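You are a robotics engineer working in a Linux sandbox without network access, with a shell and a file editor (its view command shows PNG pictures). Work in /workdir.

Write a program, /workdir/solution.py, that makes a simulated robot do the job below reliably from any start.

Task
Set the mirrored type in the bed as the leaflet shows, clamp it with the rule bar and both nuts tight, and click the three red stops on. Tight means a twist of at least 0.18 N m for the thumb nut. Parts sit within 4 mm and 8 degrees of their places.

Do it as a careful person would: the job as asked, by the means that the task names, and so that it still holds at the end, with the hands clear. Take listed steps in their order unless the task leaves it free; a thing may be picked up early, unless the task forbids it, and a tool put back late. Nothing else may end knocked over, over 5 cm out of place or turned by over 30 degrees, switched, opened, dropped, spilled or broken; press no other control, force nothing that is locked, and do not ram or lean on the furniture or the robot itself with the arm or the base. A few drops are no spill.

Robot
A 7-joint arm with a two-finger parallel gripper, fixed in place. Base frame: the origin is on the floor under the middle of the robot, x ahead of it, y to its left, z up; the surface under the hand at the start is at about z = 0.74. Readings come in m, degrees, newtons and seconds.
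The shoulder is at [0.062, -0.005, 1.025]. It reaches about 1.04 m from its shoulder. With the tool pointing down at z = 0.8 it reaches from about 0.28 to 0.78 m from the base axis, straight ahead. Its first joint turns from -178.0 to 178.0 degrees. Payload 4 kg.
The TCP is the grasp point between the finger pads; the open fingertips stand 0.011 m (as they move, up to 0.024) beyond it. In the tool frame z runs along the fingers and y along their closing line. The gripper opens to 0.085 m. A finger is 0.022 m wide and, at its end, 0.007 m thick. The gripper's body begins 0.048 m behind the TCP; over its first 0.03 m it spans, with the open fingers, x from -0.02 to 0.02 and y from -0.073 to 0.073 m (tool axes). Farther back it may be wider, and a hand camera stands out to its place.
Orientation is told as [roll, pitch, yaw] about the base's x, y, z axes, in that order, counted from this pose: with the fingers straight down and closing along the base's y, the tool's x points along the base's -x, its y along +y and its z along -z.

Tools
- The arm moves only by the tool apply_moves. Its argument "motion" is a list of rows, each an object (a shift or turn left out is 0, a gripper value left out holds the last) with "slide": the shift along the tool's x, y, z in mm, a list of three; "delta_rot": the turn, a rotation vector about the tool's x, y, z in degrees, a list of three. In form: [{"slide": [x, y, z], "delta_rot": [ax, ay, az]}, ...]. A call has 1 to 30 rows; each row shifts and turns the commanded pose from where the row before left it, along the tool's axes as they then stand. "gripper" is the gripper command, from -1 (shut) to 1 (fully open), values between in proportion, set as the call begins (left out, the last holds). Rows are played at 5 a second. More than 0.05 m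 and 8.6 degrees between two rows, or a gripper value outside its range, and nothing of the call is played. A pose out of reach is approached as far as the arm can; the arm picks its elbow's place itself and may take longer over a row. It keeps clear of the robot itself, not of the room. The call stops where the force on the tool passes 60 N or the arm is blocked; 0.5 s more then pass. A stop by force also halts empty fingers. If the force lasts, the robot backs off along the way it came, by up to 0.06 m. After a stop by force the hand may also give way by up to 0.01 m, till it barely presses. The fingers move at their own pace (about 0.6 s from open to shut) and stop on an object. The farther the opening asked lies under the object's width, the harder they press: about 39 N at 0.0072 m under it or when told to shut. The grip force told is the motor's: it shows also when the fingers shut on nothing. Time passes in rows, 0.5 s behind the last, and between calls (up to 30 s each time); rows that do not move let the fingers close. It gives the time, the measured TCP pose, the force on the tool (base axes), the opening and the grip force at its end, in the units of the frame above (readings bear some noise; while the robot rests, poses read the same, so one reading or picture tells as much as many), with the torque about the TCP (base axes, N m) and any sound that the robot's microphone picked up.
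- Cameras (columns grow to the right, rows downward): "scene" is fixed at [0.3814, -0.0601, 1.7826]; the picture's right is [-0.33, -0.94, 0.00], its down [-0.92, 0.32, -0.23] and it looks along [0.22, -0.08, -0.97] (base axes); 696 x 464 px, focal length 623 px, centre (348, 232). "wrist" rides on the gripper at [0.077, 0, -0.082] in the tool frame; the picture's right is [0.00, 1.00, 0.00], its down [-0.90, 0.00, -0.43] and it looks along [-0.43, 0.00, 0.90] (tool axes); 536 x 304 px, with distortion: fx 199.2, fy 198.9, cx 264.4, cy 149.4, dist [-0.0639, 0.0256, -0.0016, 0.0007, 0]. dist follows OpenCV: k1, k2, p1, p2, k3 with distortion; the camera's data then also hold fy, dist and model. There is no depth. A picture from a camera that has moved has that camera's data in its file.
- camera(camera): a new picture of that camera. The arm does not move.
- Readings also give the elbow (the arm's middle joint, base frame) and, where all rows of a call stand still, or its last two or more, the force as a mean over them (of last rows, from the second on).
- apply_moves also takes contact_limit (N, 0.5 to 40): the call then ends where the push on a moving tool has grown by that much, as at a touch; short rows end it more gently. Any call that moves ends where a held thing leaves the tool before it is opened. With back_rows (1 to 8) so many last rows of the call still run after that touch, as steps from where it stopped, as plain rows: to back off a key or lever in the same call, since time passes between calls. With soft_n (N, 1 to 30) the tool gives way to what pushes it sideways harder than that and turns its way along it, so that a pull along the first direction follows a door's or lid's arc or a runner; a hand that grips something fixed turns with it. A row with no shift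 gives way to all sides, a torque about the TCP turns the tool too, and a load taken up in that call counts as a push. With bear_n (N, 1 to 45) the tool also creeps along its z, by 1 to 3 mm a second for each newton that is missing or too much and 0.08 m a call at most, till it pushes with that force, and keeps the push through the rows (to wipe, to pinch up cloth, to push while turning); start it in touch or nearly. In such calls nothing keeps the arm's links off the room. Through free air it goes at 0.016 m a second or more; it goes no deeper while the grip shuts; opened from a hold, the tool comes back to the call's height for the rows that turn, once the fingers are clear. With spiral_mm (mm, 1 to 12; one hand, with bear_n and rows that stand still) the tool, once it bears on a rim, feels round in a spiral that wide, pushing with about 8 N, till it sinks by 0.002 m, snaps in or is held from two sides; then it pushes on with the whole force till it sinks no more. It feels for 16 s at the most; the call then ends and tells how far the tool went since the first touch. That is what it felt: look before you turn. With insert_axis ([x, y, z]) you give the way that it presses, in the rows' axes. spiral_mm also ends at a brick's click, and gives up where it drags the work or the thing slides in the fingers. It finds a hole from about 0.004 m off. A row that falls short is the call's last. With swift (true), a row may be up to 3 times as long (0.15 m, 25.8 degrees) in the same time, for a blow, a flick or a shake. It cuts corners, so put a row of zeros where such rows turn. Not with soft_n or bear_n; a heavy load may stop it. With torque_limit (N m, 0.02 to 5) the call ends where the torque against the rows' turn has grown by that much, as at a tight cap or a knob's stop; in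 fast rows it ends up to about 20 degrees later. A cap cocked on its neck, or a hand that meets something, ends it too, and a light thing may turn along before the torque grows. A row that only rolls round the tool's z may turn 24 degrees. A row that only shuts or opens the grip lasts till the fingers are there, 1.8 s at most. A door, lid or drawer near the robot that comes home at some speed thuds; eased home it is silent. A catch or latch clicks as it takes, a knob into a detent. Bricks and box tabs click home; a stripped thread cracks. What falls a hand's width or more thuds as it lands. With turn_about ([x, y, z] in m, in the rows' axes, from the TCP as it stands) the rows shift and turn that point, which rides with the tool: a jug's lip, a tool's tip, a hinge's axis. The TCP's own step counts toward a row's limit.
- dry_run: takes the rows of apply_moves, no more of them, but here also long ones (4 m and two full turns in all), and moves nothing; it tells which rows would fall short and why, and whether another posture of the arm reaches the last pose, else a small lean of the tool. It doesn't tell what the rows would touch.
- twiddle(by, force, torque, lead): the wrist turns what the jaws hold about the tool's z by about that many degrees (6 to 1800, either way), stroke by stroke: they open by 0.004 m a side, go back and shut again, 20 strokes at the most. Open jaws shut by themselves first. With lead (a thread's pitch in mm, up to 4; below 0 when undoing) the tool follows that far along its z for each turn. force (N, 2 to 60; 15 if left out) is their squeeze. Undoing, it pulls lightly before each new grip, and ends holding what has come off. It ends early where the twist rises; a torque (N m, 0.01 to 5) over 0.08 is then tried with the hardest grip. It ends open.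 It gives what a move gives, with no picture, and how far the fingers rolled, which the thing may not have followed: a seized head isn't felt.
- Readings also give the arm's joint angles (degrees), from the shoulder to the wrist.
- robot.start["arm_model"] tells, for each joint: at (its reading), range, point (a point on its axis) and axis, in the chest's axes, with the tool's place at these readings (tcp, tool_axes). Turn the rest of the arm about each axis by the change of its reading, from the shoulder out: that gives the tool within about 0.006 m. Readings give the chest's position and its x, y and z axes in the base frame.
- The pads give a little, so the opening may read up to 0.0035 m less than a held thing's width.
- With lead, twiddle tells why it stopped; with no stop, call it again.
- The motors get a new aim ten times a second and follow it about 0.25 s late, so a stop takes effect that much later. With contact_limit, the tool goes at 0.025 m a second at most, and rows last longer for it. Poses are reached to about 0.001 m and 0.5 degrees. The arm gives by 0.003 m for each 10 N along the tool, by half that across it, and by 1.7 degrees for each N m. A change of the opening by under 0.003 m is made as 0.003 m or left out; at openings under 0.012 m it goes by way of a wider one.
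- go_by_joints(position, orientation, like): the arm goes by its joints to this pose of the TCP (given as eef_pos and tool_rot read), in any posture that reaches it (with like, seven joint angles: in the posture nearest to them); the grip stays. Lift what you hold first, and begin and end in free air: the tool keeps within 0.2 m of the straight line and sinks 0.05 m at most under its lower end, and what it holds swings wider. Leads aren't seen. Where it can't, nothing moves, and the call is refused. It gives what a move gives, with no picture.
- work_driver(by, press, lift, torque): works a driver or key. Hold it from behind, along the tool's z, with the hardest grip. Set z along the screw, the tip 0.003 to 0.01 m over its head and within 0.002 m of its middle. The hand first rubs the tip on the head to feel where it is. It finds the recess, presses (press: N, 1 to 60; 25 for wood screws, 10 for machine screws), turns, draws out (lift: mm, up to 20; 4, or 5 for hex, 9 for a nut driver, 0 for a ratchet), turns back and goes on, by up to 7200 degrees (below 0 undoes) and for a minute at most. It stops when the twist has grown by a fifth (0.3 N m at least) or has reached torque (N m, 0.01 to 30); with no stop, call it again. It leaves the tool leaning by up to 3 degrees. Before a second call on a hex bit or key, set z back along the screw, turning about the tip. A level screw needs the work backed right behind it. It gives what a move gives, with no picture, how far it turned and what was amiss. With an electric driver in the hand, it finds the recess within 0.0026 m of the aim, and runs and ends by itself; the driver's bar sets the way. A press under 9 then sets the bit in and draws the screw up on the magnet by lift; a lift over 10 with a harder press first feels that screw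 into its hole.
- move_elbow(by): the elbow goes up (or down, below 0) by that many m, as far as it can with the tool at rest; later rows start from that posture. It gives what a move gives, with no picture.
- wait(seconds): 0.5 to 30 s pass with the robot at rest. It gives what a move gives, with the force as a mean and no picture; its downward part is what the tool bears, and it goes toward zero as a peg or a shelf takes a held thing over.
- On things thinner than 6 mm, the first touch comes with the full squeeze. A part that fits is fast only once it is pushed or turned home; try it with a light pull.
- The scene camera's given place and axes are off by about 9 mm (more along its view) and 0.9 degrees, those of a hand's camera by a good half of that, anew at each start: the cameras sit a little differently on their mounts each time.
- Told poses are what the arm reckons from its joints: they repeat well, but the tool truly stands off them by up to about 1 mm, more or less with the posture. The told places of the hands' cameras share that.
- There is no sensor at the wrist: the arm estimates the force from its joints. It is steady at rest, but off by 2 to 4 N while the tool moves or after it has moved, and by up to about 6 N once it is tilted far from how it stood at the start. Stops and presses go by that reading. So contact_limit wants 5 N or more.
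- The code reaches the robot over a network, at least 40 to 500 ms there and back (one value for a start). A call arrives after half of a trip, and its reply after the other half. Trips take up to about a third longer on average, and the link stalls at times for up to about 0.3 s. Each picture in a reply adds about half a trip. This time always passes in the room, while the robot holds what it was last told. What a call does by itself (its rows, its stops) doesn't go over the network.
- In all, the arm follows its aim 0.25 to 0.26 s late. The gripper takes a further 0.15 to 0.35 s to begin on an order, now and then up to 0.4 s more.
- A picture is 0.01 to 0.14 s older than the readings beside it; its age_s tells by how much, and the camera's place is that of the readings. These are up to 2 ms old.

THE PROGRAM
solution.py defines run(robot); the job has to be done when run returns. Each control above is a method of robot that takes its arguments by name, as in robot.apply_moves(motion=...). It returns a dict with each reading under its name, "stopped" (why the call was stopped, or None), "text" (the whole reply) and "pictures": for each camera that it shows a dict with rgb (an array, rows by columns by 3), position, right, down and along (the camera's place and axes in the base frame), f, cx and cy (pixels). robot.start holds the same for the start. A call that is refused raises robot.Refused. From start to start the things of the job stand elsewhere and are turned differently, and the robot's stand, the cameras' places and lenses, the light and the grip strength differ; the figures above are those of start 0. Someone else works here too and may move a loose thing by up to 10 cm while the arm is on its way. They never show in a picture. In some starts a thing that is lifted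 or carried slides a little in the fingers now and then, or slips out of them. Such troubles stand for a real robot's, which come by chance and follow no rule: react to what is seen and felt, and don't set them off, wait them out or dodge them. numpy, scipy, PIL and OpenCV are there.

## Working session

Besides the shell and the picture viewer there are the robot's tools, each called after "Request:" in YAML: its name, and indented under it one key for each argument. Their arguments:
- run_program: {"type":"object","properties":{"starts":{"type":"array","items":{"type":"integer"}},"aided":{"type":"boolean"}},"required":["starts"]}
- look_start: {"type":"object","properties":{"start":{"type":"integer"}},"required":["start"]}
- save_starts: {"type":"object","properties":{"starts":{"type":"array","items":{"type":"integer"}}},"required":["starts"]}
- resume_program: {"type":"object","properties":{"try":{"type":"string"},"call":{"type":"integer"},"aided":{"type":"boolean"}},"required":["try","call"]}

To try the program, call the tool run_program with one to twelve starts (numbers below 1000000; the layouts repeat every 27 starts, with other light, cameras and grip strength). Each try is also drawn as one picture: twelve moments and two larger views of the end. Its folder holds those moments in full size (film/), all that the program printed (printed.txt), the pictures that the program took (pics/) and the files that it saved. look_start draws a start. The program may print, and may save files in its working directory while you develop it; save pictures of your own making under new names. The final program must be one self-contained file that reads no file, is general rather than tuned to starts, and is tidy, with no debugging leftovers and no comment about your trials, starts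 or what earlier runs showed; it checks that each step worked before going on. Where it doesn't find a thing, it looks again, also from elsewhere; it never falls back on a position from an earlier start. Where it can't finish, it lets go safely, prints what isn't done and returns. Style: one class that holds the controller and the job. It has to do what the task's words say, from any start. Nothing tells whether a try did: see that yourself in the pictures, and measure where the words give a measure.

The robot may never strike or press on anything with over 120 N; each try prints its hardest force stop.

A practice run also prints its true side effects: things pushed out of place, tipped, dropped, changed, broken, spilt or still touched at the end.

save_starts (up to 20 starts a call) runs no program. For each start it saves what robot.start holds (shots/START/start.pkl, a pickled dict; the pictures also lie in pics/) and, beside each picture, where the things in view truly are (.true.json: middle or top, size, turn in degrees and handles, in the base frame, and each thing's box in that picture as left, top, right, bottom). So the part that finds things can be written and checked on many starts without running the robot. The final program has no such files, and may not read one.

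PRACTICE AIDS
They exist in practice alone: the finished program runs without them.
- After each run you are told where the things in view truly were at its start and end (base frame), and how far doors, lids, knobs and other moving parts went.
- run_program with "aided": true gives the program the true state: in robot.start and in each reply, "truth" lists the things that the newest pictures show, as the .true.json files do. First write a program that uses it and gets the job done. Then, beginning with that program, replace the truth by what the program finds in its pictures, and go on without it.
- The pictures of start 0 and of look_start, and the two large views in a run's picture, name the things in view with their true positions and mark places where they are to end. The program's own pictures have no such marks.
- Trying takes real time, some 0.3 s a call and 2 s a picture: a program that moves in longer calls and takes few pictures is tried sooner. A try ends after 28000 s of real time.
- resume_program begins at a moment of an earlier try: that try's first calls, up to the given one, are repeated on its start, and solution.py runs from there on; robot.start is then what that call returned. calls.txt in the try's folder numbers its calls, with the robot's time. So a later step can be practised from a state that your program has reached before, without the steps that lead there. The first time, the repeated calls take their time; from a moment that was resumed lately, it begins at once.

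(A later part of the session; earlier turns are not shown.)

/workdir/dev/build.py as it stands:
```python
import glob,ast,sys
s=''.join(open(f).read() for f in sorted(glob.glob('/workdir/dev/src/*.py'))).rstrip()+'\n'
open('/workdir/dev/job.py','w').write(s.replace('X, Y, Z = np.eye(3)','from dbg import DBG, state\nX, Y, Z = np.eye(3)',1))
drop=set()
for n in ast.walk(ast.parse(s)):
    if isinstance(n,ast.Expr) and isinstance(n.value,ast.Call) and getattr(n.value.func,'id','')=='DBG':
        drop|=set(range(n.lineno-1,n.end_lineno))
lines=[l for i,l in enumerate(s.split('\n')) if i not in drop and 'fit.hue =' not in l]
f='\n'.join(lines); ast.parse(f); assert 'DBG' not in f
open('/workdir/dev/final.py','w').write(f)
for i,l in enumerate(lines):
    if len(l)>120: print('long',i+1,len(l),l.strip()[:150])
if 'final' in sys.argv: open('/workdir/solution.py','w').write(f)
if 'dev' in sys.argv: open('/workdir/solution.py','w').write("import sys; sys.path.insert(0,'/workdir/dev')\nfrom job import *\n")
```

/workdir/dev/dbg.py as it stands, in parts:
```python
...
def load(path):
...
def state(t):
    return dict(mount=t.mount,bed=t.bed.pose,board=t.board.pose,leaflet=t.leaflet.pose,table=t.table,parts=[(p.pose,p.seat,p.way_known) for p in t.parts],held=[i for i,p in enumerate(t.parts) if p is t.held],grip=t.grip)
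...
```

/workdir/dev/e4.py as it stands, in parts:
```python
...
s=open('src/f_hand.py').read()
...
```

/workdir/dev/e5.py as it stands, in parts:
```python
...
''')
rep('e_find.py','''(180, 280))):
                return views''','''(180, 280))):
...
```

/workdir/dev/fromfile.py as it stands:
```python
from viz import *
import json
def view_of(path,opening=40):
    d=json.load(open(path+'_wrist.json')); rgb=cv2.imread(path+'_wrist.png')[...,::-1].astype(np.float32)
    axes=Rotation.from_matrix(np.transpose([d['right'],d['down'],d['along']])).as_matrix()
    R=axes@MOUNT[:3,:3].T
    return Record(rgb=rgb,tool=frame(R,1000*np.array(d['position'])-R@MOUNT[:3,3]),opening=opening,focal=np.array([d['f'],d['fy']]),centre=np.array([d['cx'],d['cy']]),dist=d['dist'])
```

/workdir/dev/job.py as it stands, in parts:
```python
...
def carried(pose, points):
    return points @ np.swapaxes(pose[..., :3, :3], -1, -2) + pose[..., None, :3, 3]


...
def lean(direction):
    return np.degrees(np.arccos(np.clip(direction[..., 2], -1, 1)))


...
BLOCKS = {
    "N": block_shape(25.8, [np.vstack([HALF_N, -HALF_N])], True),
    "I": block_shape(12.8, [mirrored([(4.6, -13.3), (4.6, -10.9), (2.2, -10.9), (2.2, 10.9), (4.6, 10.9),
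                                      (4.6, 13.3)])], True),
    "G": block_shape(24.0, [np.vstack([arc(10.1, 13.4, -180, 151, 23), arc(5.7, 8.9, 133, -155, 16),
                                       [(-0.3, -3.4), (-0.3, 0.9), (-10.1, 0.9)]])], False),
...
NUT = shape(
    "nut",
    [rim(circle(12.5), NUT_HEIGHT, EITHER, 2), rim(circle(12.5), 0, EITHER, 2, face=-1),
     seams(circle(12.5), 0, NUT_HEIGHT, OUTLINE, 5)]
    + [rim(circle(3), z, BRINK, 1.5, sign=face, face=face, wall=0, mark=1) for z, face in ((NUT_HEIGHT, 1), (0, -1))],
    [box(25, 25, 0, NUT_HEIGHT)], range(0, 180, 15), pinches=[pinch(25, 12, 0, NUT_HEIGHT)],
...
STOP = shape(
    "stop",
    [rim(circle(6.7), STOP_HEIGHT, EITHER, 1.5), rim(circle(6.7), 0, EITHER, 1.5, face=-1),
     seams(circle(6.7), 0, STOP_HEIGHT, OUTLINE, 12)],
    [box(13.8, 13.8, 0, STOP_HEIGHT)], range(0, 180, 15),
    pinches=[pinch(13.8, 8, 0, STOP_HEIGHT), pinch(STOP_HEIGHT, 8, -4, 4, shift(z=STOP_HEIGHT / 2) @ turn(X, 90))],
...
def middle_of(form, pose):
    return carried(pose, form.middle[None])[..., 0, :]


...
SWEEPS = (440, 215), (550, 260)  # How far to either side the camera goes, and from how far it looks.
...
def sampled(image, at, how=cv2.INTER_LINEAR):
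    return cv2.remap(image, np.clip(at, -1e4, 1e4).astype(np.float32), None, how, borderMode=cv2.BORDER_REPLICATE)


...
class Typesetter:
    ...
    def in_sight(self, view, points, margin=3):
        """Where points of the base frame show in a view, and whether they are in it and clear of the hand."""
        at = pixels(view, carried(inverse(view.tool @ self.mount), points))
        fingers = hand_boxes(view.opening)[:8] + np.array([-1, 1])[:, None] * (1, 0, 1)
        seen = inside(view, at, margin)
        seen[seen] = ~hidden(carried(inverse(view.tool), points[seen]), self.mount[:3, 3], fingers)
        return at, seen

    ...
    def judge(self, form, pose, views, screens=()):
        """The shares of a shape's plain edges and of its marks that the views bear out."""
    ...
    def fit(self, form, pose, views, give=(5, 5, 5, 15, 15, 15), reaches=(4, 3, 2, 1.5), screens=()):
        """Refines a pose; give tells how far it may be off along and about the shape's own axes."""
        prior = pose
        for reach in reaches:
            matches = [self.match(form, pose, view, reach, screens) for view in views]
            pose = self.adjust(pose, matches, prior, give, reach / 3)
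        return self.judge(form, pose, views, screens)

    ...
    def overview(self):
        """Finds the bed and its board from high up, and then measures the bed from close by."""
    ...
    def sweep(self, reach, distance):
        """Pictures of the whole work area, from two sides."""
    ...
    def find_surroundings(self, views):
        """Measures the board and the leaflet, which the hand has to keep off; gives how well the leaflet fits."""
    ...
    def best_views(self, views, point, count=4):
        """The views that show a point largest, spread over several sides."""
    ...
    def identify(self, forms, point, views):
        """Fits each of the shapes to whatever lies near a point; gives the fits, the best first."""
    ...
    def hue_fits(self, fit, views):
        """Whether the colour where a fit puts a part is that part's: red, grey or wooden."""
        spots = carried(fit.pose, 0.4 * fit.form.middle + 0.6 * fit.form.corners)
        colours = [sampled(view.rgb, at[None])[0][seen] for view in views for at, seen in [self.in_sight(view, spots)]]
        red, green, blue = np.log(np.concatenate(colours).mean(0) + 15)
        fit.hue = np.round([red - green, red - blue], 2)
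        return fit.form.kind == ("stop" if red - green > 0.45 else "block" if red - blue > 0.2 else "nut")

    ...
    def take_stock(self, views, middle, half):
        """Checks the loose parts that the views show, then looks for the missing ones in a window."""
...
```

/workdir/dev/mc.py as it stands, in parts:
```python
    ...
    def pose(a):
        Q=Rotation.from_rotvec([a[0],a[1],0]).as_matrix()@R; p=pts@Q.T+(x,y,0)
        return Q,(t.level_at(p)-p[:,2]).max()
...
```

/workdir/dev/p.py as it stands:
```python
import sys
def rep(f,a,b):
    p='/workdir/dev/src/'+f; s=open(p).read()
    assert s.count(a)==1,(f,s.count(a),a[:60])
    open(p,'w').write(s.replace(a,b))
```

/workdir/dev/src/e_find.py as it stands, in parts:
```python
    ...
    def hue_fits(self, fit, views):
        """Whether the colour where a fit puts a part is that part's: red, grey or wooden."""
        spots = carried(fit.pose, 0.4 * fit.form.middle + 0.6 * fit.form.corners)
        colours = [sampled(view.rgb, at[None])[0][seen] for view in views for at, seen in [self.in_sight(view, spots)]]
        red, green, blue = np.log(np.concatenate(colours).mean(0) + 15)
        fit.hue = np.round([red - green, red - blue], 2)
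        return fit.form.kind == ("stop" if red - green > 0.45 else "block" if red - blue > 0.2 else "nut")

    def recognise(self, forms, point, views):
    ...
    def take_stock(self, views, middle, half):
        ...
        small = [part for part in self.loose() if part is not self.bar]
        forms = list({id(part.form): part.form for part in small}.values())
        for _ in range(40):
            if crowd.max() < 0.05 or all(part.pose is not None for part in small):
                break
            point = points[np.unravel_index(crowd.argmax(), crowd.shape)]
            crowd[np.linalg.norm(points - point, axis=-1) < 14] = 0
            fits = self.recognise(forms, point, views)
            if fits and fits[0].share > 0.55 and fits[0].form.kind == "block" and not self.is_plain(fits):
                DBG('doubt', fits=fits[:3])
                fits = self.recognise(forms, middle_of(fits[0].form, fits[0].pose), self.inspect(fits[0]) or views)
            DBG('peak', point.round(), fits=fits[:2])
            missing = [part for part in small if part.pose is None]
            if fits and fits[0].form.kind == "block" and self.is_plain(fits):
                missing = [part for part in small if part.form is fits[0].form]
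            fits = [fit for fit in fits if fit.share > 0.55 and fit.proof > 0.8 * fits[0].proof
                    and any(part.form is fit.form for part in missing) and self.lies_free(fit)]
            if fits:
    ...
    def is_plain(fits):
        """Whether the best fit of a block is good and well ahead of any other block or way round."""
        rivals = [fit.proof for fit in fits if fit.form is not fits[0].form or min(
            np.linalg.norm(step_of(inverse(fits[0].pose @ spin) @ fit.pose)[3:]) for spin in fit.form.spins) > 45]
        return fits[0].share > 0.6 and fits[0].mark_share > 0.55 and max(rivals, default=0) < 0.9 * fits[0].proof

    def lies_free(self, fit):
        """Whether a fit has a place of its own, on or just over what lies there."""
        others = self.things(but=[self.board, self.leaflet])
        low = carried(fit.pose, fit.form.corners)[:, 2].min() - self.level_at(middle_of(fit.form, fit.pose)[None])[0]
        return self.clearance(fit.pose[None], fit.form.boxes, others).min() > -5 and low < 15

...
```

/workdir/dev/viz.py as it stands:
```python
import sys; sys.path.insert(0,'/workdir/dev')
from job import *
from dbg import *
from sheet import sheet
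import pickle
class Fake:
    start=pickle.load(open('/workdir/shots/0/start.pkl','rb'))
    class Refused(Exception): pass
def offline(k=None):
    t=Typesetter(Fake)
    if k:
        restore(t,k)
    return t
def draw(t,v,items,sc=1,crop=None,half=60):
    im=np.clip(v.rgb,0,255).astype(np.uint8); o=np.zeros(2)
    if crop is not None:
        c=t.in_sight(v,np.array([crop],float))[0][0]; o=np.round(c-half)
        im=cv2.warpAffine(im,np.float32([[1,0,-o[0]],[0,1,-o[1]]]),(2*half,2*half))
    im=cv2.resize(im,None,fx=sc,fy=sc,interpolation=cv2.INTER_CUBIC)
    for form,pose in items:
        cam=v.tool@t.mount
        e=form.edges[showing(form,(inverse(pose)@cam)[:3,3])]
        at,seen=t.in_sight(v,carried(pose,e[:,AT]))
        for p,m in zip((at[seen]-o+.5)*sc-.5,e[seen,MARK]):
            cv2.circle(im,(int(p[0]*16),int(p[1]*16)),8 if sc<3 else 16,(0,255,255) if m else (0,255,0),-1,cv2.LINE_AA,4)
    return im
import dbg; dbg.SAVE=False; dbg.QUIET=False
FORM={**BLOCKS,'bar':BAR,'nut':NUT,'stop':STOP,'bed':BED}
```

View /workdir/dev/a.png

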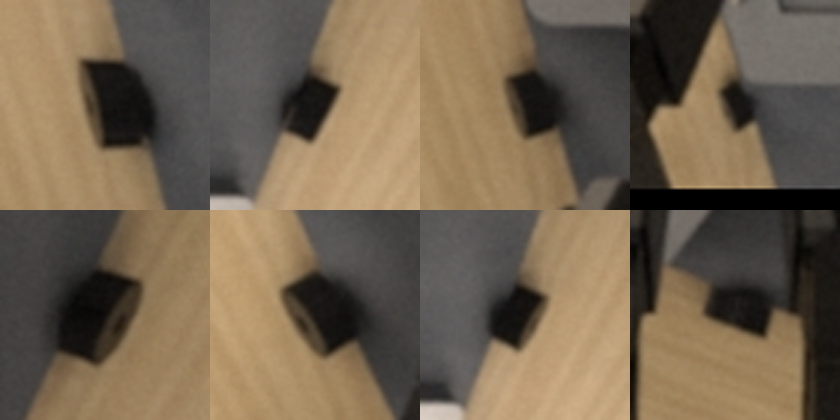

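```bash
cd /workdir/dev; cat > y8.py <<'EOF'
from fromfile import *
import glob,os,viz
dbg.QUIET=True
P='/workdir/runs/045_start282/pics/'
N=sorted(int(os.path.basename(f).split('_')[0]) for f in glob.glob(P+'*_wrist.png'))[1:]
t=offline(pickle.load(open('s282.pkl','rb')))
sets={'survey':[view_of(P+'%03d'%n,85) for n in N[9:27]],'late1':[view_of(P+'%03d'%n,33) for n in N if 533<=n<=586],'late2':[view_of(P+'%03d'%n,33) for n in N if n>586]}
rows=[]
for name,V in sets.items():
  t.untouched=name=='survey'
  for pt in ([461,-38,756.],[461,-17,756.],[450,-28,756.]):
    pt=np.array(pt); views=t.best_views(V,pt)
    fits=t.identify([NUT,STOP],pt,views)
    for f in fits[:2]:
        ok=t.hue_fits(f,views); print(name,pt,f.form.kind,middle_of(f.form,f.pose).round(1),f.pose[:3,2].round(2),'s%.2f p%.1f m%.2f'%(f.share,f.proof,f.mark_share),f.hue,ok)
  rows.append(np.hstack([draw(t,v,[(fits[0].form,fits[0].pose)],4,pt,30) for v in views]))
cv2.imwrite('a.png',np.vstack(rows)[...,::-1])
EOF
OMP_NUM_THREADS=1 python y8.py | cut -c1-260
```

```text
survey [461. -38. 756.] nut [453.4 -28.1 752.2] [-0.73  0.05  0.68] s0.60 p6.2 m0.16 [0.12 0.27] False
survey [461. -38. 756.] nut [453.5 -28.1 752.2] [-0.74  0.05  0.67] s0.60 p6.1 m0.15 [0.12 0.27] False
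survey [461. -17. 756.] nut [453.4 -28.2 752.1] [-0.74  0.06  0.67] s0.60 p6.2 m0.14 [0.12 0.26] False
survey [461. -17. 756.] nut [453.4 -28.1 752.2] [-0.73  0.05  0.68] s0.60 p6.1 m0.15 [0.12 0.26] False
survey [450. -28. 756.] nut [453.7 -28.3 752.3] [-0.73  0.08  0.68] s0.62 p5.7 m0.14 [0.12 0.25] False
survey [450. -28. 756.] nut [455.  -28.4 751.1] [-0.58  0.05  0.81] s0.51 p4.3 m0.12 [0.1 0.2] False
late1 [461. -38. 756.] nut [453.8 -28.5 751.5] [-0.64  0.    0.77] s0.69 p8.2 m0.38 [0.12 0.27] False
late1 [461. -38. 756.] nut [453.9 -28.5 751.6] [-0.64 -0.    0.77] s0.69 p8.1 m0.37 [0.12 0.27] False
late1 [461. -17. 756.] nut [453.8 -28.5 751.5] [-0.64  0.    0.77] s0.69 p8.1 m0.39 [0.12 0.27] False
late1 [461. -17. 756.] nut [453.9 -28.5 751.6] [-0.64 -0.    0.77] s0.69 p8.1 m0.37 [0.12 0.27] False
late1 [450. -28. 756.] nut [453.7 -28.7 751.1] [-0.64  0.    0.77] s0.70 p7.4 m0.38 [0.12 0.26] False
late1 [450. -28. 756.] nut [453.6 -28.7 751. ] [-0.64  0.    0.77] s0.70 p7.4 m0.38 [0.12 0.26] False
late2 [461. -38. 756.] nut [453.9 -28.5 751.8] [-0.64 -0.01  0.77] s0.75 p9.3 m0.39 [0.14 0.29] False
late2 [461. -38. 756.] nut [453.8 -28.6 751.7] [-0.64 -0.    0.77] s0.74 p9.2 m0.37 [0.14 0.29] False
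late2 [461. -17. 756.] nut [453.7 -28.7 751.3] [-0.64 -0.01  0.77] s0.75 p8.2 m0.36 [0.13 0.3 ] False
late2 [461. -17. 756.] nut [453.8 -28.7 751.4] [-0.64 -0.    0.77] s0.75 p8.1 m0.35 [0.14 0.3 ] False
late2 [450. -28. 756.] nut [453.8 -28.6 751.4] [-0.64 -0.01  0.77] s0.75 p8.1 m0.36 [0.13 0.3 ] False
late2 [450. -28. 756.] nut [453.7 -28.7 751.2] [-0.65 -0.01  0.76] s0.75 p8.0 m0.34 [0.14 0.31] FalseTraceback (most recent call last):
  File "/workdir/dev/y8.py", line 17, in <module>
    cv2.imwrite('a.png',np.vstack(rows)[...,::-1])
                        ~~~~~~~~~^^^^^^
    return _nx.concatenate(arrs, 0, dtype=dtype, casting=casting)
           ~~~~~~~~~~~~~~~^^^^^^^^^^^^^^^^^^^^^^^^^^^^^^^^^^^^^^^
ValueError: all the input array dimensions except for the concatenation axis must match exactly, but along dimension 1, the array at index 0 has size 720 and the array at index 1 has size 960
```

View /workdir/dev/a.png

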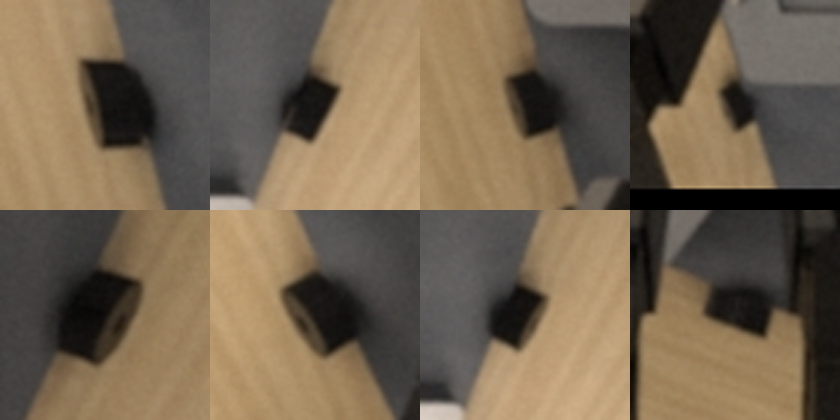

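```bash
cd /workdir/dev; cat > hue.py <<'EOF'
# replays surveys; logs every shape fit with share>0.5 with its hue, and what take_stock ends with
from fromfile import *
import glob,os,viz,time
dbg.QUIET=True
tag=sys.argv[1]; os.makedirs('hue',exist_ok=True)
for R in sys.argv[2:]:
    P=R+'/pics/'
    N=sorted(int(os.path.basename(f).split('_')[0]) for f in glob.glob(P+'*_wrist.png'))[1:28]
    V=[view_of(P+'%03d'%n,85) for n in N]
    f='/workdir/dev/leaf/%s.full.pkl'%os.path.basename(R)
    if os.path.exists(f): t=offline(pickle.load(open(f,'rb'))); sweep=V[9:]
    else:
        t=offline(); it=iter(V); t.look_at=lambda *a,**k: [next(it)]
        views=t.overview(); sweep=t.sweep(*SWEEPS[0]); t.find_surroundings(views+sweep); pickle.dump(state(t),open(f,'wb'))
    t.look_at=lambda *a,**k: []
    log=[]; old=t.hue_fits
    def spy(fit,views):
        ok=old(fit,views); log.append((fit.form.kind,middle_of(fit.form,fit.pose),lean(fit.pose[:3,2]),fit.share,fit.proof,fit.hue,ok)); return ok
    t.hue_fits=spy
    t.take_stock(sweep, t.board.pose[:3, 3] + (45, 0, 0), (300, 520))
    parts=[(p.name,p.form.kind,None if p.pose is None else middle_of(p.form,p.pose),p.pose) for p in t.parts]
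    pickle.dump((log,parts),open('hue/%s_%s.pkl'%(tag,os.path.basename(R)),'wb'))
    print(R[-12:],'missing',[p[0] for p in parts if p[2] is None],flush=True)
EOF
export OMP_NUM_THREADS=1; (timeout 560 python hue.py a ../runs/04{4,5}_* > l1.txt 2>&1 & timeout 560 python hue.py a ../runs/04{0,2}_* > l2.txt 2>&1; wait); cat l1.txt l2.txt
```

```text
044_start260 missing []
044_start268 missing []
044_start269 missing []
044_start270 missing []
044_start271 missing []
044_start272 missing []
044_start273 missing ['N']
044_start274 missing []
044_start275 missing []
040_start245 missing []
040_start246 missing []
040_start247 missing []
040_start248 missing []
040_start249 missing []
040_start250 missing []
040_start251 missing []
040_start252 missing []
040_start253 missing []
040_start254 missing []
```

```bash
cd /workdir/dev; export OMP_NUM_THREADS=1; (python hue.py a ../runs/044_start27[678] ../runs/045_* > l1.txt 2>&1 & python hue.py a ../runs/040_start25[56] ../runs/042_* > l2.txt 2>&1; wait); cat l1.txt l2.txt
```

```text
Still running in the background as job /tmp/bash_jobs.1000/955ad44f146e (pid 13848).
```

```bash
cd /workdir/dev; cat l1.txt l2.txt | grep -v '\[\]'; ls hue | wc -l; cat > hue2.py <<'EOF'
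import pickle,glob,sys,numpy as np
true={'block':[],'nut':[],'stop':[]}; false={'block':[],'nut':[],'stop':[]}
for f in sorted(glob.glob('hue/%s_*'%sys.argv[1])):
    log,parts=pickle.load(open(f,'rb'))
    parts=[p for p in parts if p[2] is not None]
    if '282' in f and sys.argv[1]=='a': parts.append(('nut','nut',np.array([453.5,-28.5,752]),None))
    for kind,m,tilt,share,proof,hue,ok in log:
        d=[np.linalg.norm(m-p[2]) for p in parts]; k=int(np.argmin(d))
        if share>0.5:
            if d[k]<3 and parts[k][1]==kind: true[kind].append((*hue,share,tilt,f[-7:-4]))
            elif not (d[k]<20 and parts[k][1]==kind): false[kind].append((*hue,share,proof,parts[k][1] if d[k]<30 else 'none',f[-7:-4],m.round()))
for kind in true:
    a=np.array([x[:2] for x in true[kind]]); print(kind,len(a),'r-g',np.percentile(a[:,0],[0,1,50,99,100]).round(2),'r-b',np.percentile(a[:,1],[0,1,50,99,100]).round(2))
print('true nuts with highest r-b',sorted({(round(x[1],2),x[4],round(x[3],-1)) for x in true['nut']})[-14:])
print('true blocks lowest r-b',sorted({(round(x[1],2),x[4]) for x in true['block']})[:10])
print('false nuts',len(false['nut']))
seen=set()
for x in sorted(false['nut'],key=lambda x:x[1]):
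    key=(x[5],tuple((x[6]/15).round()))
    if key not in seen and x[1]<0.5 and x[2]>0.55: seen.add(key); print(x[0],x[1],'s%.2f p%.1f'%x[2:4],*x[4:])
print('false blocks on nuts/none')
for x in sorted(false['block'],key=lambda x:x[1]):
    key=(x[5],tuple((x[6]/15).round()))
    if key not in seen and x[1]<0.45 and x[2]>0.55: seen.add(key); print(x[0],x[1],'s%.2f p%.1f'%x[2:4],*x[4:])
EOF
python hue2.py a | head -70
```

```text
045_start279 missing ['moon']
045_start280 missing ['H', 'moon']
045_start282 missing ['I', 'second nut']
045_start288 missing ['H']
042_start261 missing ['H']
042_start264 missing ['moon']
46
block 2274 r-g [0.04 0.08 0.16 0.24 0.27] r-b [0.23 0.3  0.5  0.65 0.69]
nut 195 r-g [-0.07 -0.07  0.    0.12  0.12] r-b [-0.16 -0.14 -0.02  0.27  0.27]
stop 1172 r-g [0.74 0.75 0.93 1.06 1.1 ] r-b [0.81 0.86 1.05 1.22 1.26]
true nuts with highest r-b [(np.float32(0.08), '268', np.float64(0.0)), (np.float32(0.08), '270', np.float64(0.0)), (np.float32(0.09), '270', np.float64(0.0)), (np.float32(0.09), '286', np.float64(0.0)), (np.float32(0.12), '281', np.float64(0.0)), (np.float32(0.13), '254', np.float64(0.0)), (np.float32(0.14), '254', np.float64(0.0)), (np.float32(0.14), '255', np.float64(60.0)), (np.float32(0.16), '255', np.float64(60.0)), (np.float32(0.2), '267', np.float64(30.0)), (np.float32(0.2), '282', np.float64(40.0)), (np.float32(0.25), '282', np.float64(50.0)), (np.float32(0.26), '282', np.float64(50.0)), (np.float32(0.27), '282', np.float64(50.0))]
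true blocks lowest r-b [(np.float32(0.23), '271'), (np.float32(0.24), '271'), (np.float32(0.25), '273'), (np.float32(0.26), '256'), (np.float32(0.28), '256'), (np.float32(0.28), '276'), (np.float32(0.29), '275'), (np.float32(0.3), '246'), (np.float32(0.3), '256'), (np.float32(0.3), '275')]
false nuts 134
0.12 0.31 s0.63 p4.7 block 278 [743. 348. 767.]
0.12 0.35 s0.58 p5.4 block 277 [587. 340. 766.]
0.14 0.4 s0.57 p5.4 block 265 [603.  74. 765.]
0.11 0.41 s0.60 p4.9 block 276 [468. 278. 755.]
0.13 0.49 s0.56 p4.8 block 271 [480. 342. 751.]
false blocks on nuts/none
0.1 0.35 s0.56 p6.2 none 273 [651. 321. 760.]
0.11 0.39 s0.77 p10.8 none 273 [655. 322. 760.]
```

```bash
cd /workdir/dev; cat > hue3.py <<'EOF'
from fromfile import *
import glob,os,viz,time
dbg.QUIET=True
out=[]
def feats(t,fit,views):
    spots = carried(fit.pose, 0.4 * fit.form.middle + 0.6 * fit.form.corners)
    cols=[(sampled(v.rgb, at[None])[0][seen]) for v in views for at, seen in [t.in_sight(v, spots)] if seen.any()]
    rb=lambda c: np.log(c[...,0]+15)-np.log(c[...,2]+15)
    allc=np.concatenate(cols)
    return dict(mean=rb(allc.mean(0)),minview=min(rb(c.mean(0)) for c in cols),median=np.median(rb(allc)),q25=np.percentile(rb(allc),25),lum=allc.mean())
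for f in sorted(glob.glob('hue/a_*'))[int(sys.argv[1])::2]:
    name=f[6:-4]; R='../runs/'+name; P=R+'/pics/'
    N=sorted(int(os.path.basename(g).split('_')[0]) for g in glob.glob(P+'*_wrist.png'))[10:28]
    V=[view_of(P+'%03d'%n,85) for n in N]
    t=offline(pickle.load(open('leaf/%s.full.pkl'%name,'rb')))
    log,parts=pickle.load(open(f,'rb')); parts=[p for p in parts if p[2] is not None and p[1] in('block','nut')]
    if '282' in f: parts.append(('nut','nut',np.array([453.5,-28.5,752]),None))
    for nm,kind,m,pose in parts:
        views=t.best_views(V,m)
        for fit in t.identify([NUT],m,views)[:1]:
            out.append((name[-3:],nm,kind,fit.share,fit.proof,lean(fit.pose[:3,2]),feats(t,fit,views)))
        if kind=='block': 
            fit=t.judge(BLOCKS[nm],pose,views); out.append((name[-3:],nm,'true block',fit.share,fit.proof,0,feats(t,fit,views)))
pickle.dump(out,open('hue3_%s.pkl'%sys.argv[1],'wb'))
EOF
export OMP_NUM_THREADS=1; (python hue3.py 0 & python hue3.py 1; wait); cat > hue4.py <<'EOF'
import pickle,numpy as np
o=pickle.load(open('hue3_0.pkl','rb'))+pickle.load(open('hue3_1.pkl','rb'))
for key in ('mean','minview','median','q25','lum'):
    for kind in ('nut','block','true block'):
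        a=np.array([x[6][key] for x in o if x[2]==kind and x[3]>0.45]); print(key,kind,len(a),np.percentile(a,[0,2,10,50,90,98,100]).round(2))
show=lambda x: print(*x[:3],'s%.2f p%.1f t%.0f'%x[3:6],{k:round(float(v),2) for k,v in x[6].items()})
for x in o:
    if x[2]=='nut' and (x[5]>20 or x[6]['mean']>.12): show(x)
for x in o:
    if x[2]=='block' and x[3]>.54: show(x)
EOF
python hue4.py
```

```text
mean nut 94 [-0.16 -0.13 -0.08 -0.02  0.09  0.15  0.26]
mean block 200 [0.23 0.29 0.32 0.45 0.54 0.6  0.69]
mean true block 462 [0.23 0.33 0.38 0.48 0.58 0.63 0.69]
minview nut 94 [-0.17 -0.15 -0.1  -0.04  0.04  0.09  0.24]
minview block 200 [0.07 0.13 0.22 0.37 0.5  0.59 0.63]
minview true block 462 [0.12 0.2  0.3  0.42 0.54 0.61 0.65]
median nut 94 [-0.16 -0.13 -0.09 -0.03  0.06  0.14  0.24]
median block 200 [0.2  0.27 0.33 0.46 0.56 0.65 0.71]
median true block 462 [0.24 0.35 0.4  0.51 0.61 0.66 0.74]
q25 nut 94 [-0.17 -0.15 -0.11 -0.05  0.03  0.07  0.11]
q25 block 200 [-0.01  0.08  0.17  0.37  0.49  0.56  0.67]
q25 true block 462 [0.06 0.18 0.29 0.42 0.54 0.61 0.65]
lum nut 94 [24.85 26.11 29.83 39.27 52.16 58.26 59.85]
lum block 200 [ 52.9   60.06  74.86  98.15 127.26 149.87 156.62]
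lum true block 462 [ 53.51  68.88  76.3   93.35 119.4  135.12 153.44]
249 first nut nut s0.78 p9.7 t30 {'mean': -0.03, 'minview': -0.08, 'median': -0.06, 'q25': -0.1, 'lum': 40.18}
255 first nut nut s0.62 p6.1 t56 {'mean': 0.13, 'minview': 0.07, 'median': 0.13, 'q25': 0.05, 'lum': 32.09}
264 first nut nut s0.77 p9.6 t37 {'mean': 0.06, 'minview': 0.0, 'median': 0.04, 'q25': -0.0, 'lum': 27.58}
281 first nut nut s0.88 p11.6 t0 {'mean': 0.12, 'minview': 0.08, 'median': 0.1, 'q25': 0.06, 'lum': 30.82}
290 first nut nut s0.82 p10.4 t0 {'mean': 0.13, 'minview': 0.04, 'median': 0.1, 'q25': 0.06, 'lum': 43.01}
290 second nut nut s0.82 p10.5 t1 {'mean': 0.14, 'minview': 0.07, 'median': 0.12, 'q25': 0.07, 'lum': 45.81}
254 first nut nut s0.77 p9.7 t0 {'mean': 0.14, 'minview': 0.08, 'median': 0.12, 'q25': 0.05, 'lum': 31.78}
257 first nut nut s0.81 p10.3 t25 {'mean': -0.01, 'minview': -0.04, 'median': -0.02, 'q25': -0.06, 'lum': 35.56}
267 second nut nut s0.76 p9.5 t33 {'mean': 0.2, 'minview': 0.17, 'median': 0.19, 'q25': 0.11, 'lum': 31.63}
276 first nut nut s0.80 p10.2 t30 {'mean': -0.06, 'minview': -0.13, 'median': -0.08, 'q25': -0.14, 'lum': 32.81}
282 nut nut s0.60 p6.2 t48 {'mean': 0.26, 'minview': 0.24, 'median': 0.24, 'q25': 0.09, 'lum': 31.0}
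284 first nut nut s0.77 p9.7 t26 {'mean': 0.0, 'minview': -0.02, 'median': -0.01, 'q25': -0.04, 'lum': 45.55}
245 W block s0.56 p5.0 t58 {'mean': 0.53, 'minview': 0.52, 'median': 0.55, 'q25': 0.48, 'lum': 127.25}
253 L block s0.56 p5.6 t109 {'mean': 0.52, 'minview': 0.5, 'median': 0.55, 'q25': 0.48, 'lum': 155.78}
255 L block s0.55 p5.3 t86 {'mean': 0.52, 'minview': 0.42, 'median': 0.57, 'q25': 0.49, 'lum': 141.97}
248 L block s0.61 p5.8 t112 {'mean': 0.46, 'minview': 0.39, 'median': 0.49, 'q25': 0.47, 'lum': 119.18}
271 moon block s0.56 p4.8 t62 {'mean': 0.48, 'minview': 0.48, 'median': 0.48, 'q25': 0.45, 'lum': 65.6}
281 N block s0.63 p6.2 t57 {'mean': 0.69, 'minview': 0.63, 'median': 0.71, 'q25': 0.67, 'lum': 78.67}
281 moon block s0.55 p5.6 t103 {'mean': 0.51, 'minview': 0.44, 'median': 0.53, 'q25': 0.46, 'lum': 101.12}
257 W block s0.55 p4.9 t68 {'mean': 0.32, 'minview': 0.24, 'median': 0.33, 'q25': -0.01, 'lum': 81.77}
265 G block s0.56 p5.3 t89 {'mean': 0.4, 'minview': 0.32, 'median': 0.46, 'q25': 0.29, 'lum': 108.02}
278 N block s0.63 p4.7 t51 {'mean': 0.31, 'minview': 0.3, 'median': 0.33, 'q25': 0.14, 'lum': 54.36}
280 L block s0.56 p5.4 t108 {'mean': 0.55, 'minview': 0.52, 'median': 0.55, 'q25': 0.51, 'lum': 134.58}
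284 L block s0.56 p5.8 t107 {'mean': 0.47, 'minview': 0.42, 'median': 0.48, 'q25': 0.42, 'lum': 156.62}
286 L block s0.56 p5.6 t91 {'mean': 0.52, 'minview': 0.36, 'median': 0.57, 'q25': 0.46, 'lum': 149.81}
```

```bash
cd /workdir/dev; cat > hue5.py <<'EOF'
from fromfile import *
import glob,os,viz,time
dbg.QUIET=True
out={'block':[],'nut':[],'stop':[]}
for f in sorted(glob.glob('hue/a_*')):
    name=f[6:-4]; R='../runs/'+name; P=R+'/pics/'
    N=sorted(int(os.path.basename(g).split('_')[0]) for g in glob.glob(P+'*_wrist.png'))[10:28]
    V=[view_of(P+'%03d'%n,85) for n in N]
    t=offline(pickle.load(open('leaf/%s.full.pkl'%name,'rb')))
    log,parts=pickle.load(open(f,'rb')); parts=[p for p in parts if p[2] is not None and p[1]!='bar']
    if '282' in f: parts.append(('nut','nut',np.array([453.5,-28.5,752]),t.identify([NUT],np.array([453.5,-28.5,752]),V)[0].pose))
    for nm,kind,m,pose in parts:
        form=BLOCKS[nm] if kind=='block' else FORM[kind]
        spots = carried(pose, 0.4 * form.middle + 0.6 * form.corners)
        out[kind].append(np.concatenate([(sampled(v.rgb, at[None])[0][seen]) for v in t.best_views(V,m) for at, seen in [t.in_sight(v, spots)]]).mean(0))
for off in (15,60,100):
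  for kind,c in out.items():
    r,g,b=np.log(np.array(c)+off).T; print(off,kind,len(c),'r-g',np.percentile(r-g,[0,1,50,99,100]).round(2),'r-b',np.percentile(r-b,[0,1,5,50,95,99,100]).round(2))
EOF
OMP_NUM_THREADS=1 python hue5.py
```

```text
15 block 471 r-g [0.04 0.08 0.16 0.23 0.27] r-b [0.23 0.29 0.35 0.48 0.6  0.65 0.69]
15 nut 96 r-g [-0.07 -0.07  0.    0.09  0.12] r-b [-0.16 -0.14 -0.09 -0.02  0.13  0.2   0.26]
15 stop 144 r-g [0.74 0.76 0.93 1.08 1.1 ] r-b [0.81 0.85 0.92 1.05 1.18 1.25 1.26]
60 block 471 r-g [0.03 0.06 0.12 0.18 0.2 ] r-b [0.17 0.2  0.24 0.33 0.43 0.46 0.51]
60 nut 96 r-g [-0.04 -0.04  0.    0.05  0.06] r-b [-0.1  -0.08 -0.05 -0.01  0.07  0.1   0.13]
60 stop 144 r-g [0.52 0.53 0.63 0.77 0.77] r-b [0.58 0.59 0.6  0.7  0.79 0.85 0.88]
100 block 471 r-g [0.02 0.05 0.09 0.15 0.17] r-b [0.14 0.16 0.19 0.26 0.35 0.38 0.41]
100 nut 96 r-g [-0.03 -0.03  0.    0.03  0.04] r-b [-0.07 -0.06 -0.04 -0.01  0.05  0.07  0.09]
100 stop 144 r-g [0.41 0.41 0.49 0.62 0.62] r-b [0.45 0.45 0.47 0.54 0.62 0.67 0.7 ]
```

```bash
cd /workdir/dev; python - <<'EOF'
from p import rep
rep('e_find.py','''        """Whether the colour where a fit puts a part is that part's: red, grey or wooden."""
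''','''        """Whether the colour where a fit puts a part may be that part's; a dark nut may mirror the wood a little."""
''')
rep('e_find.py','''np.log(np.concatenate(colours).mean(0) + 15)
''','''np.log(np.concatenate(colours).mean(0) + 100)
''')
rep('e_find.py','''        return fit.form.kind == ("stop" if red - green > 0.45 else "block" if red - blue > 0.2 else "nut")
''','''        if red - green > 0.28:
            return fit.form is STOP
        return red - blue < 0.16 if fit.form is NUT else fit.form.kind == "block" and red - blue > 0.1
''')
rep('e_find.py','''            if fits and fits[0].share > 0.55 and fits[0].form.kind == "block" and not self.is_plain(fits):
''','''            if fits and not self.is_plain(fits) and (fits[0].share > 0.55 or self.lies_free(fits[0])):
''')
rep('e_find.py','''        """Whether the best fit of a block is good and well ahead of any other block or way round."""
''','''        """Whether the best fit is good and, for a block, well ahead of any other block or way round."""
        if fits[0].form.kind != "block":
            return fits[0].share > 0.55
''')
EOF
python build.py; python lint.py; cat cmp2.py | head -40; cat harness.py; cat dbg.py
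```

```text
unused fn run
unused method __init__
unused field None
1668 lines
import sys
from viz import *
from tr import truth
from cmp import survey_state
def check(t,s):
    T=truth(s%27); out=[]; dz=[]
    for p in t.parts:
        if p.pose is None: out.append(p.name+' MISSING'); continue
        m=middle_of(p.form,p.pose)
        key={'block':(' %s block'%p.name.lower()) if len(p.name)==1 else p.name+' block','bar':'rule bar','nut':'nut','stop':'stop'}[p.form.kind]
        c=[x for x in T if key in x['name']]
        best=min(c,key=lambda x:np.linalg.norm(np.array(x['centre'])[:2]*1000-m[:2]))
        d=np.array(best['centre'])*1000-m
        if p.form is STOP and np.linalg.norm(d)>20 and len(c)<3: continue
        l=lean(p.pose[:3,2]); 
        if p.form.kind in('nut','stop'): l=min(l,180-l)
        tl=best['tilt']; 
        if p.form.kind in('nut','stop'): tl=min(tl,180-tl)
        dy=wrapped((bearing(p.pose[:3,0])-best['yaw'])*len(p.form.spins))/len(p.form.spins) if p.form.kind in('block','bar') and l<50 else 0
        if l<5 and p.form.kind=='block': dz.append(d)
        if np.linalg.norm(d[:2])>3 or abs(d[2])>3.5 or abs(l-tl)>4 or abs(dy)>4: out.append('%s d%s lean %.0f/%d dyaw %.0f'%(p.name,d.round(1),l,tl,dy))
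    b=t.bar.pose
    if b is not None:
        out.append('BAR r%.0f n%s'%(np.hypot(*b[:2,3]),b[:3,2].round(2)))
    return 'bias',np.mean(dz,0).round(1),out
if __name__=='__main__':
  for run in sys.argv[1:]:
    run=run.split('/')[-1]
    print(run,*check(offline(survey_state(run)),int(run.split('start')[1])))
import sys; sys.path.insert(0,'/workdir/dev')
from job import *
from dbg import *
import pickle
class Proxy:
    def __init__(s,robot,start):
        s._r=robot; s.start=dict(pickle.load(open(f'/workdir/shots/{start}/start.pkl','rb'))); s.start.update({k:v for k,v in robot.start.items() if k!='chest position'})
    def __getattr__(s,n): return getattr(s._r,n)
def resume(robot,start,path):
    t=Typesetter(Proxy(robot,start)); restore(t,pickle.load(open(path,'rb'))); return t
def keep(t,name): pickle.dump(state(t),open('/workdir/dev/'+name,'wb')); print('kept',name,t.reply['time_s'])
def where(t,tag=''):
    P=inverse(t.bed.pose)@t.tool@t.grip
    print(tag,step_of(P),'F',t.bed.pose[:3,:3].T@t.force,'T',t.reply['wrist_torque'],'w%.1f'%t.opening,(t.reply['stopped'] or '')[:60],t.reply['time_s'],flush=True)
def tail(t): print('   >>',' / '.join(l for l in t.reply['text'].split('\n') if l.split(':')[0] not in ('time_s','eef_pos','tool_rot','ft_force','wrist_torque','grip_width','grip_force','joint angles','elbow','chest position','chest axes',"joints allow a turn about the tool's z of")))
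def take(t,p,seat):
    for _ in range(3):
        pl=t.plan(p,t.bed.pose@seat@p.form.spins,np.zeros(len(p.form.spins)),True)
        if t.pick(p,pl): return pl
        if p.pose is None:
            v=t.look_at(p.last_seen,260,90)+t.look_at(p.last_seen,260,200)+t.look_at(p.last_seen,260,270); t.take_stock(v,p.last_seen,(130,130))
import pickle,numpy as np,time,copy,sys
np.set_printoptions(suppress=True,linewidth=200,precision=2)
SAVE=True; QUIET=True
def pack(v):
    v=copy.copy(v); v.rgb=v.rgb.astype(np.uint8); return v
def unpack(v):
    v=copy.copy(v); v.rgb=v.rgb.astype(np.float32); return v
def names():
    j=sys.modules['job']; N={id(f):n for n,f in j.BLOCKS.items()}; N.update({id(j.BAR):'bar',id(j.NUT):'nut',id(j.STOP):'stop',id(j.BED):'bed'}); return N
def desc(f):
    j=sys.modules['job']
    return '%s %s y%.0f t%.0f p%.1f s%.2f m%.2f n%d%s'%(names()[id(f.form)],j.middle_of(f.form,f.pose).round(1),j.bearing(f.pose[:3,0]),j.lean(f.pose[:3,2]),f.proof,f.share,f.mark_share,f.count,' h%s'%f.hue if hasattr(f,'hue') else '')
def DBG(*a,**k):
    ex=[]
    if 'fit' in k: f=k.pop('fit'); ex.append(desc(f)); k['form']=names()[id(f.form)]; k['pose']=f.pose
    if 'fits' in k: ex.append(' | '.join(desc(f) for f in k.pop('fits')))
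    if a:
        if QUIET:
            with open('dbg.txt','a') as f: print(*a,*ex,file=f)
        else: print(*a,*ex,flush=True)
    if k and SAVE:
        if 'views' in k: k['views']=[pack(v) for v in k['views']]
        with open('log.pkl','ab') as f: pickle.dump((a,k),f)
def load(path):
    out=[]
    with open(path+'/log.pkl','rb') as f:
        while True:
            try: a,k=pickle.load(f)
            except EOFError: break
            if 'views' in k: k['views']=[unpack(v) for v in k['views']]
            out.append((a,k))
    return out
def state(t):
    return dict(mount=t.mount,bed=t.bed.pose,board=t.board.pose,leaflet=t.leaflet.pose,table=t.table,parts=[(p.pose,p.seat,p.way_known) for p in t.parts],held=[i for i,p in enumerate(t.parts) if p is t.held],grip=t.grip)
def restore(t,k):
    t.mount=k['mount']; t.bed.pose=k['bed']; t.board.pose=k['board']; t.leaflet.pose=k['leaflet']; t.table=k['bed'][2,3]-21; t.walls.pose=sys.modules['job'].shift(*k['board'][:3,3]) if k['board'] is not None else t.walls.pose
    for p,a in zip(t.parts,k.get('parts',[])): p.pose,p.seat,p.way_known=a if len(a)==3 else (a[0],None,False)
    if k.get('held'): t.held=t.parts[k['held'][0]]; t.grip=k['grip']
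```

```bash
cd /workdir/dev; python build.py dev; cat ../solution.py
```

```text
import sys; sys.path.insert(0,'/workdir/dev')
from job import *
```

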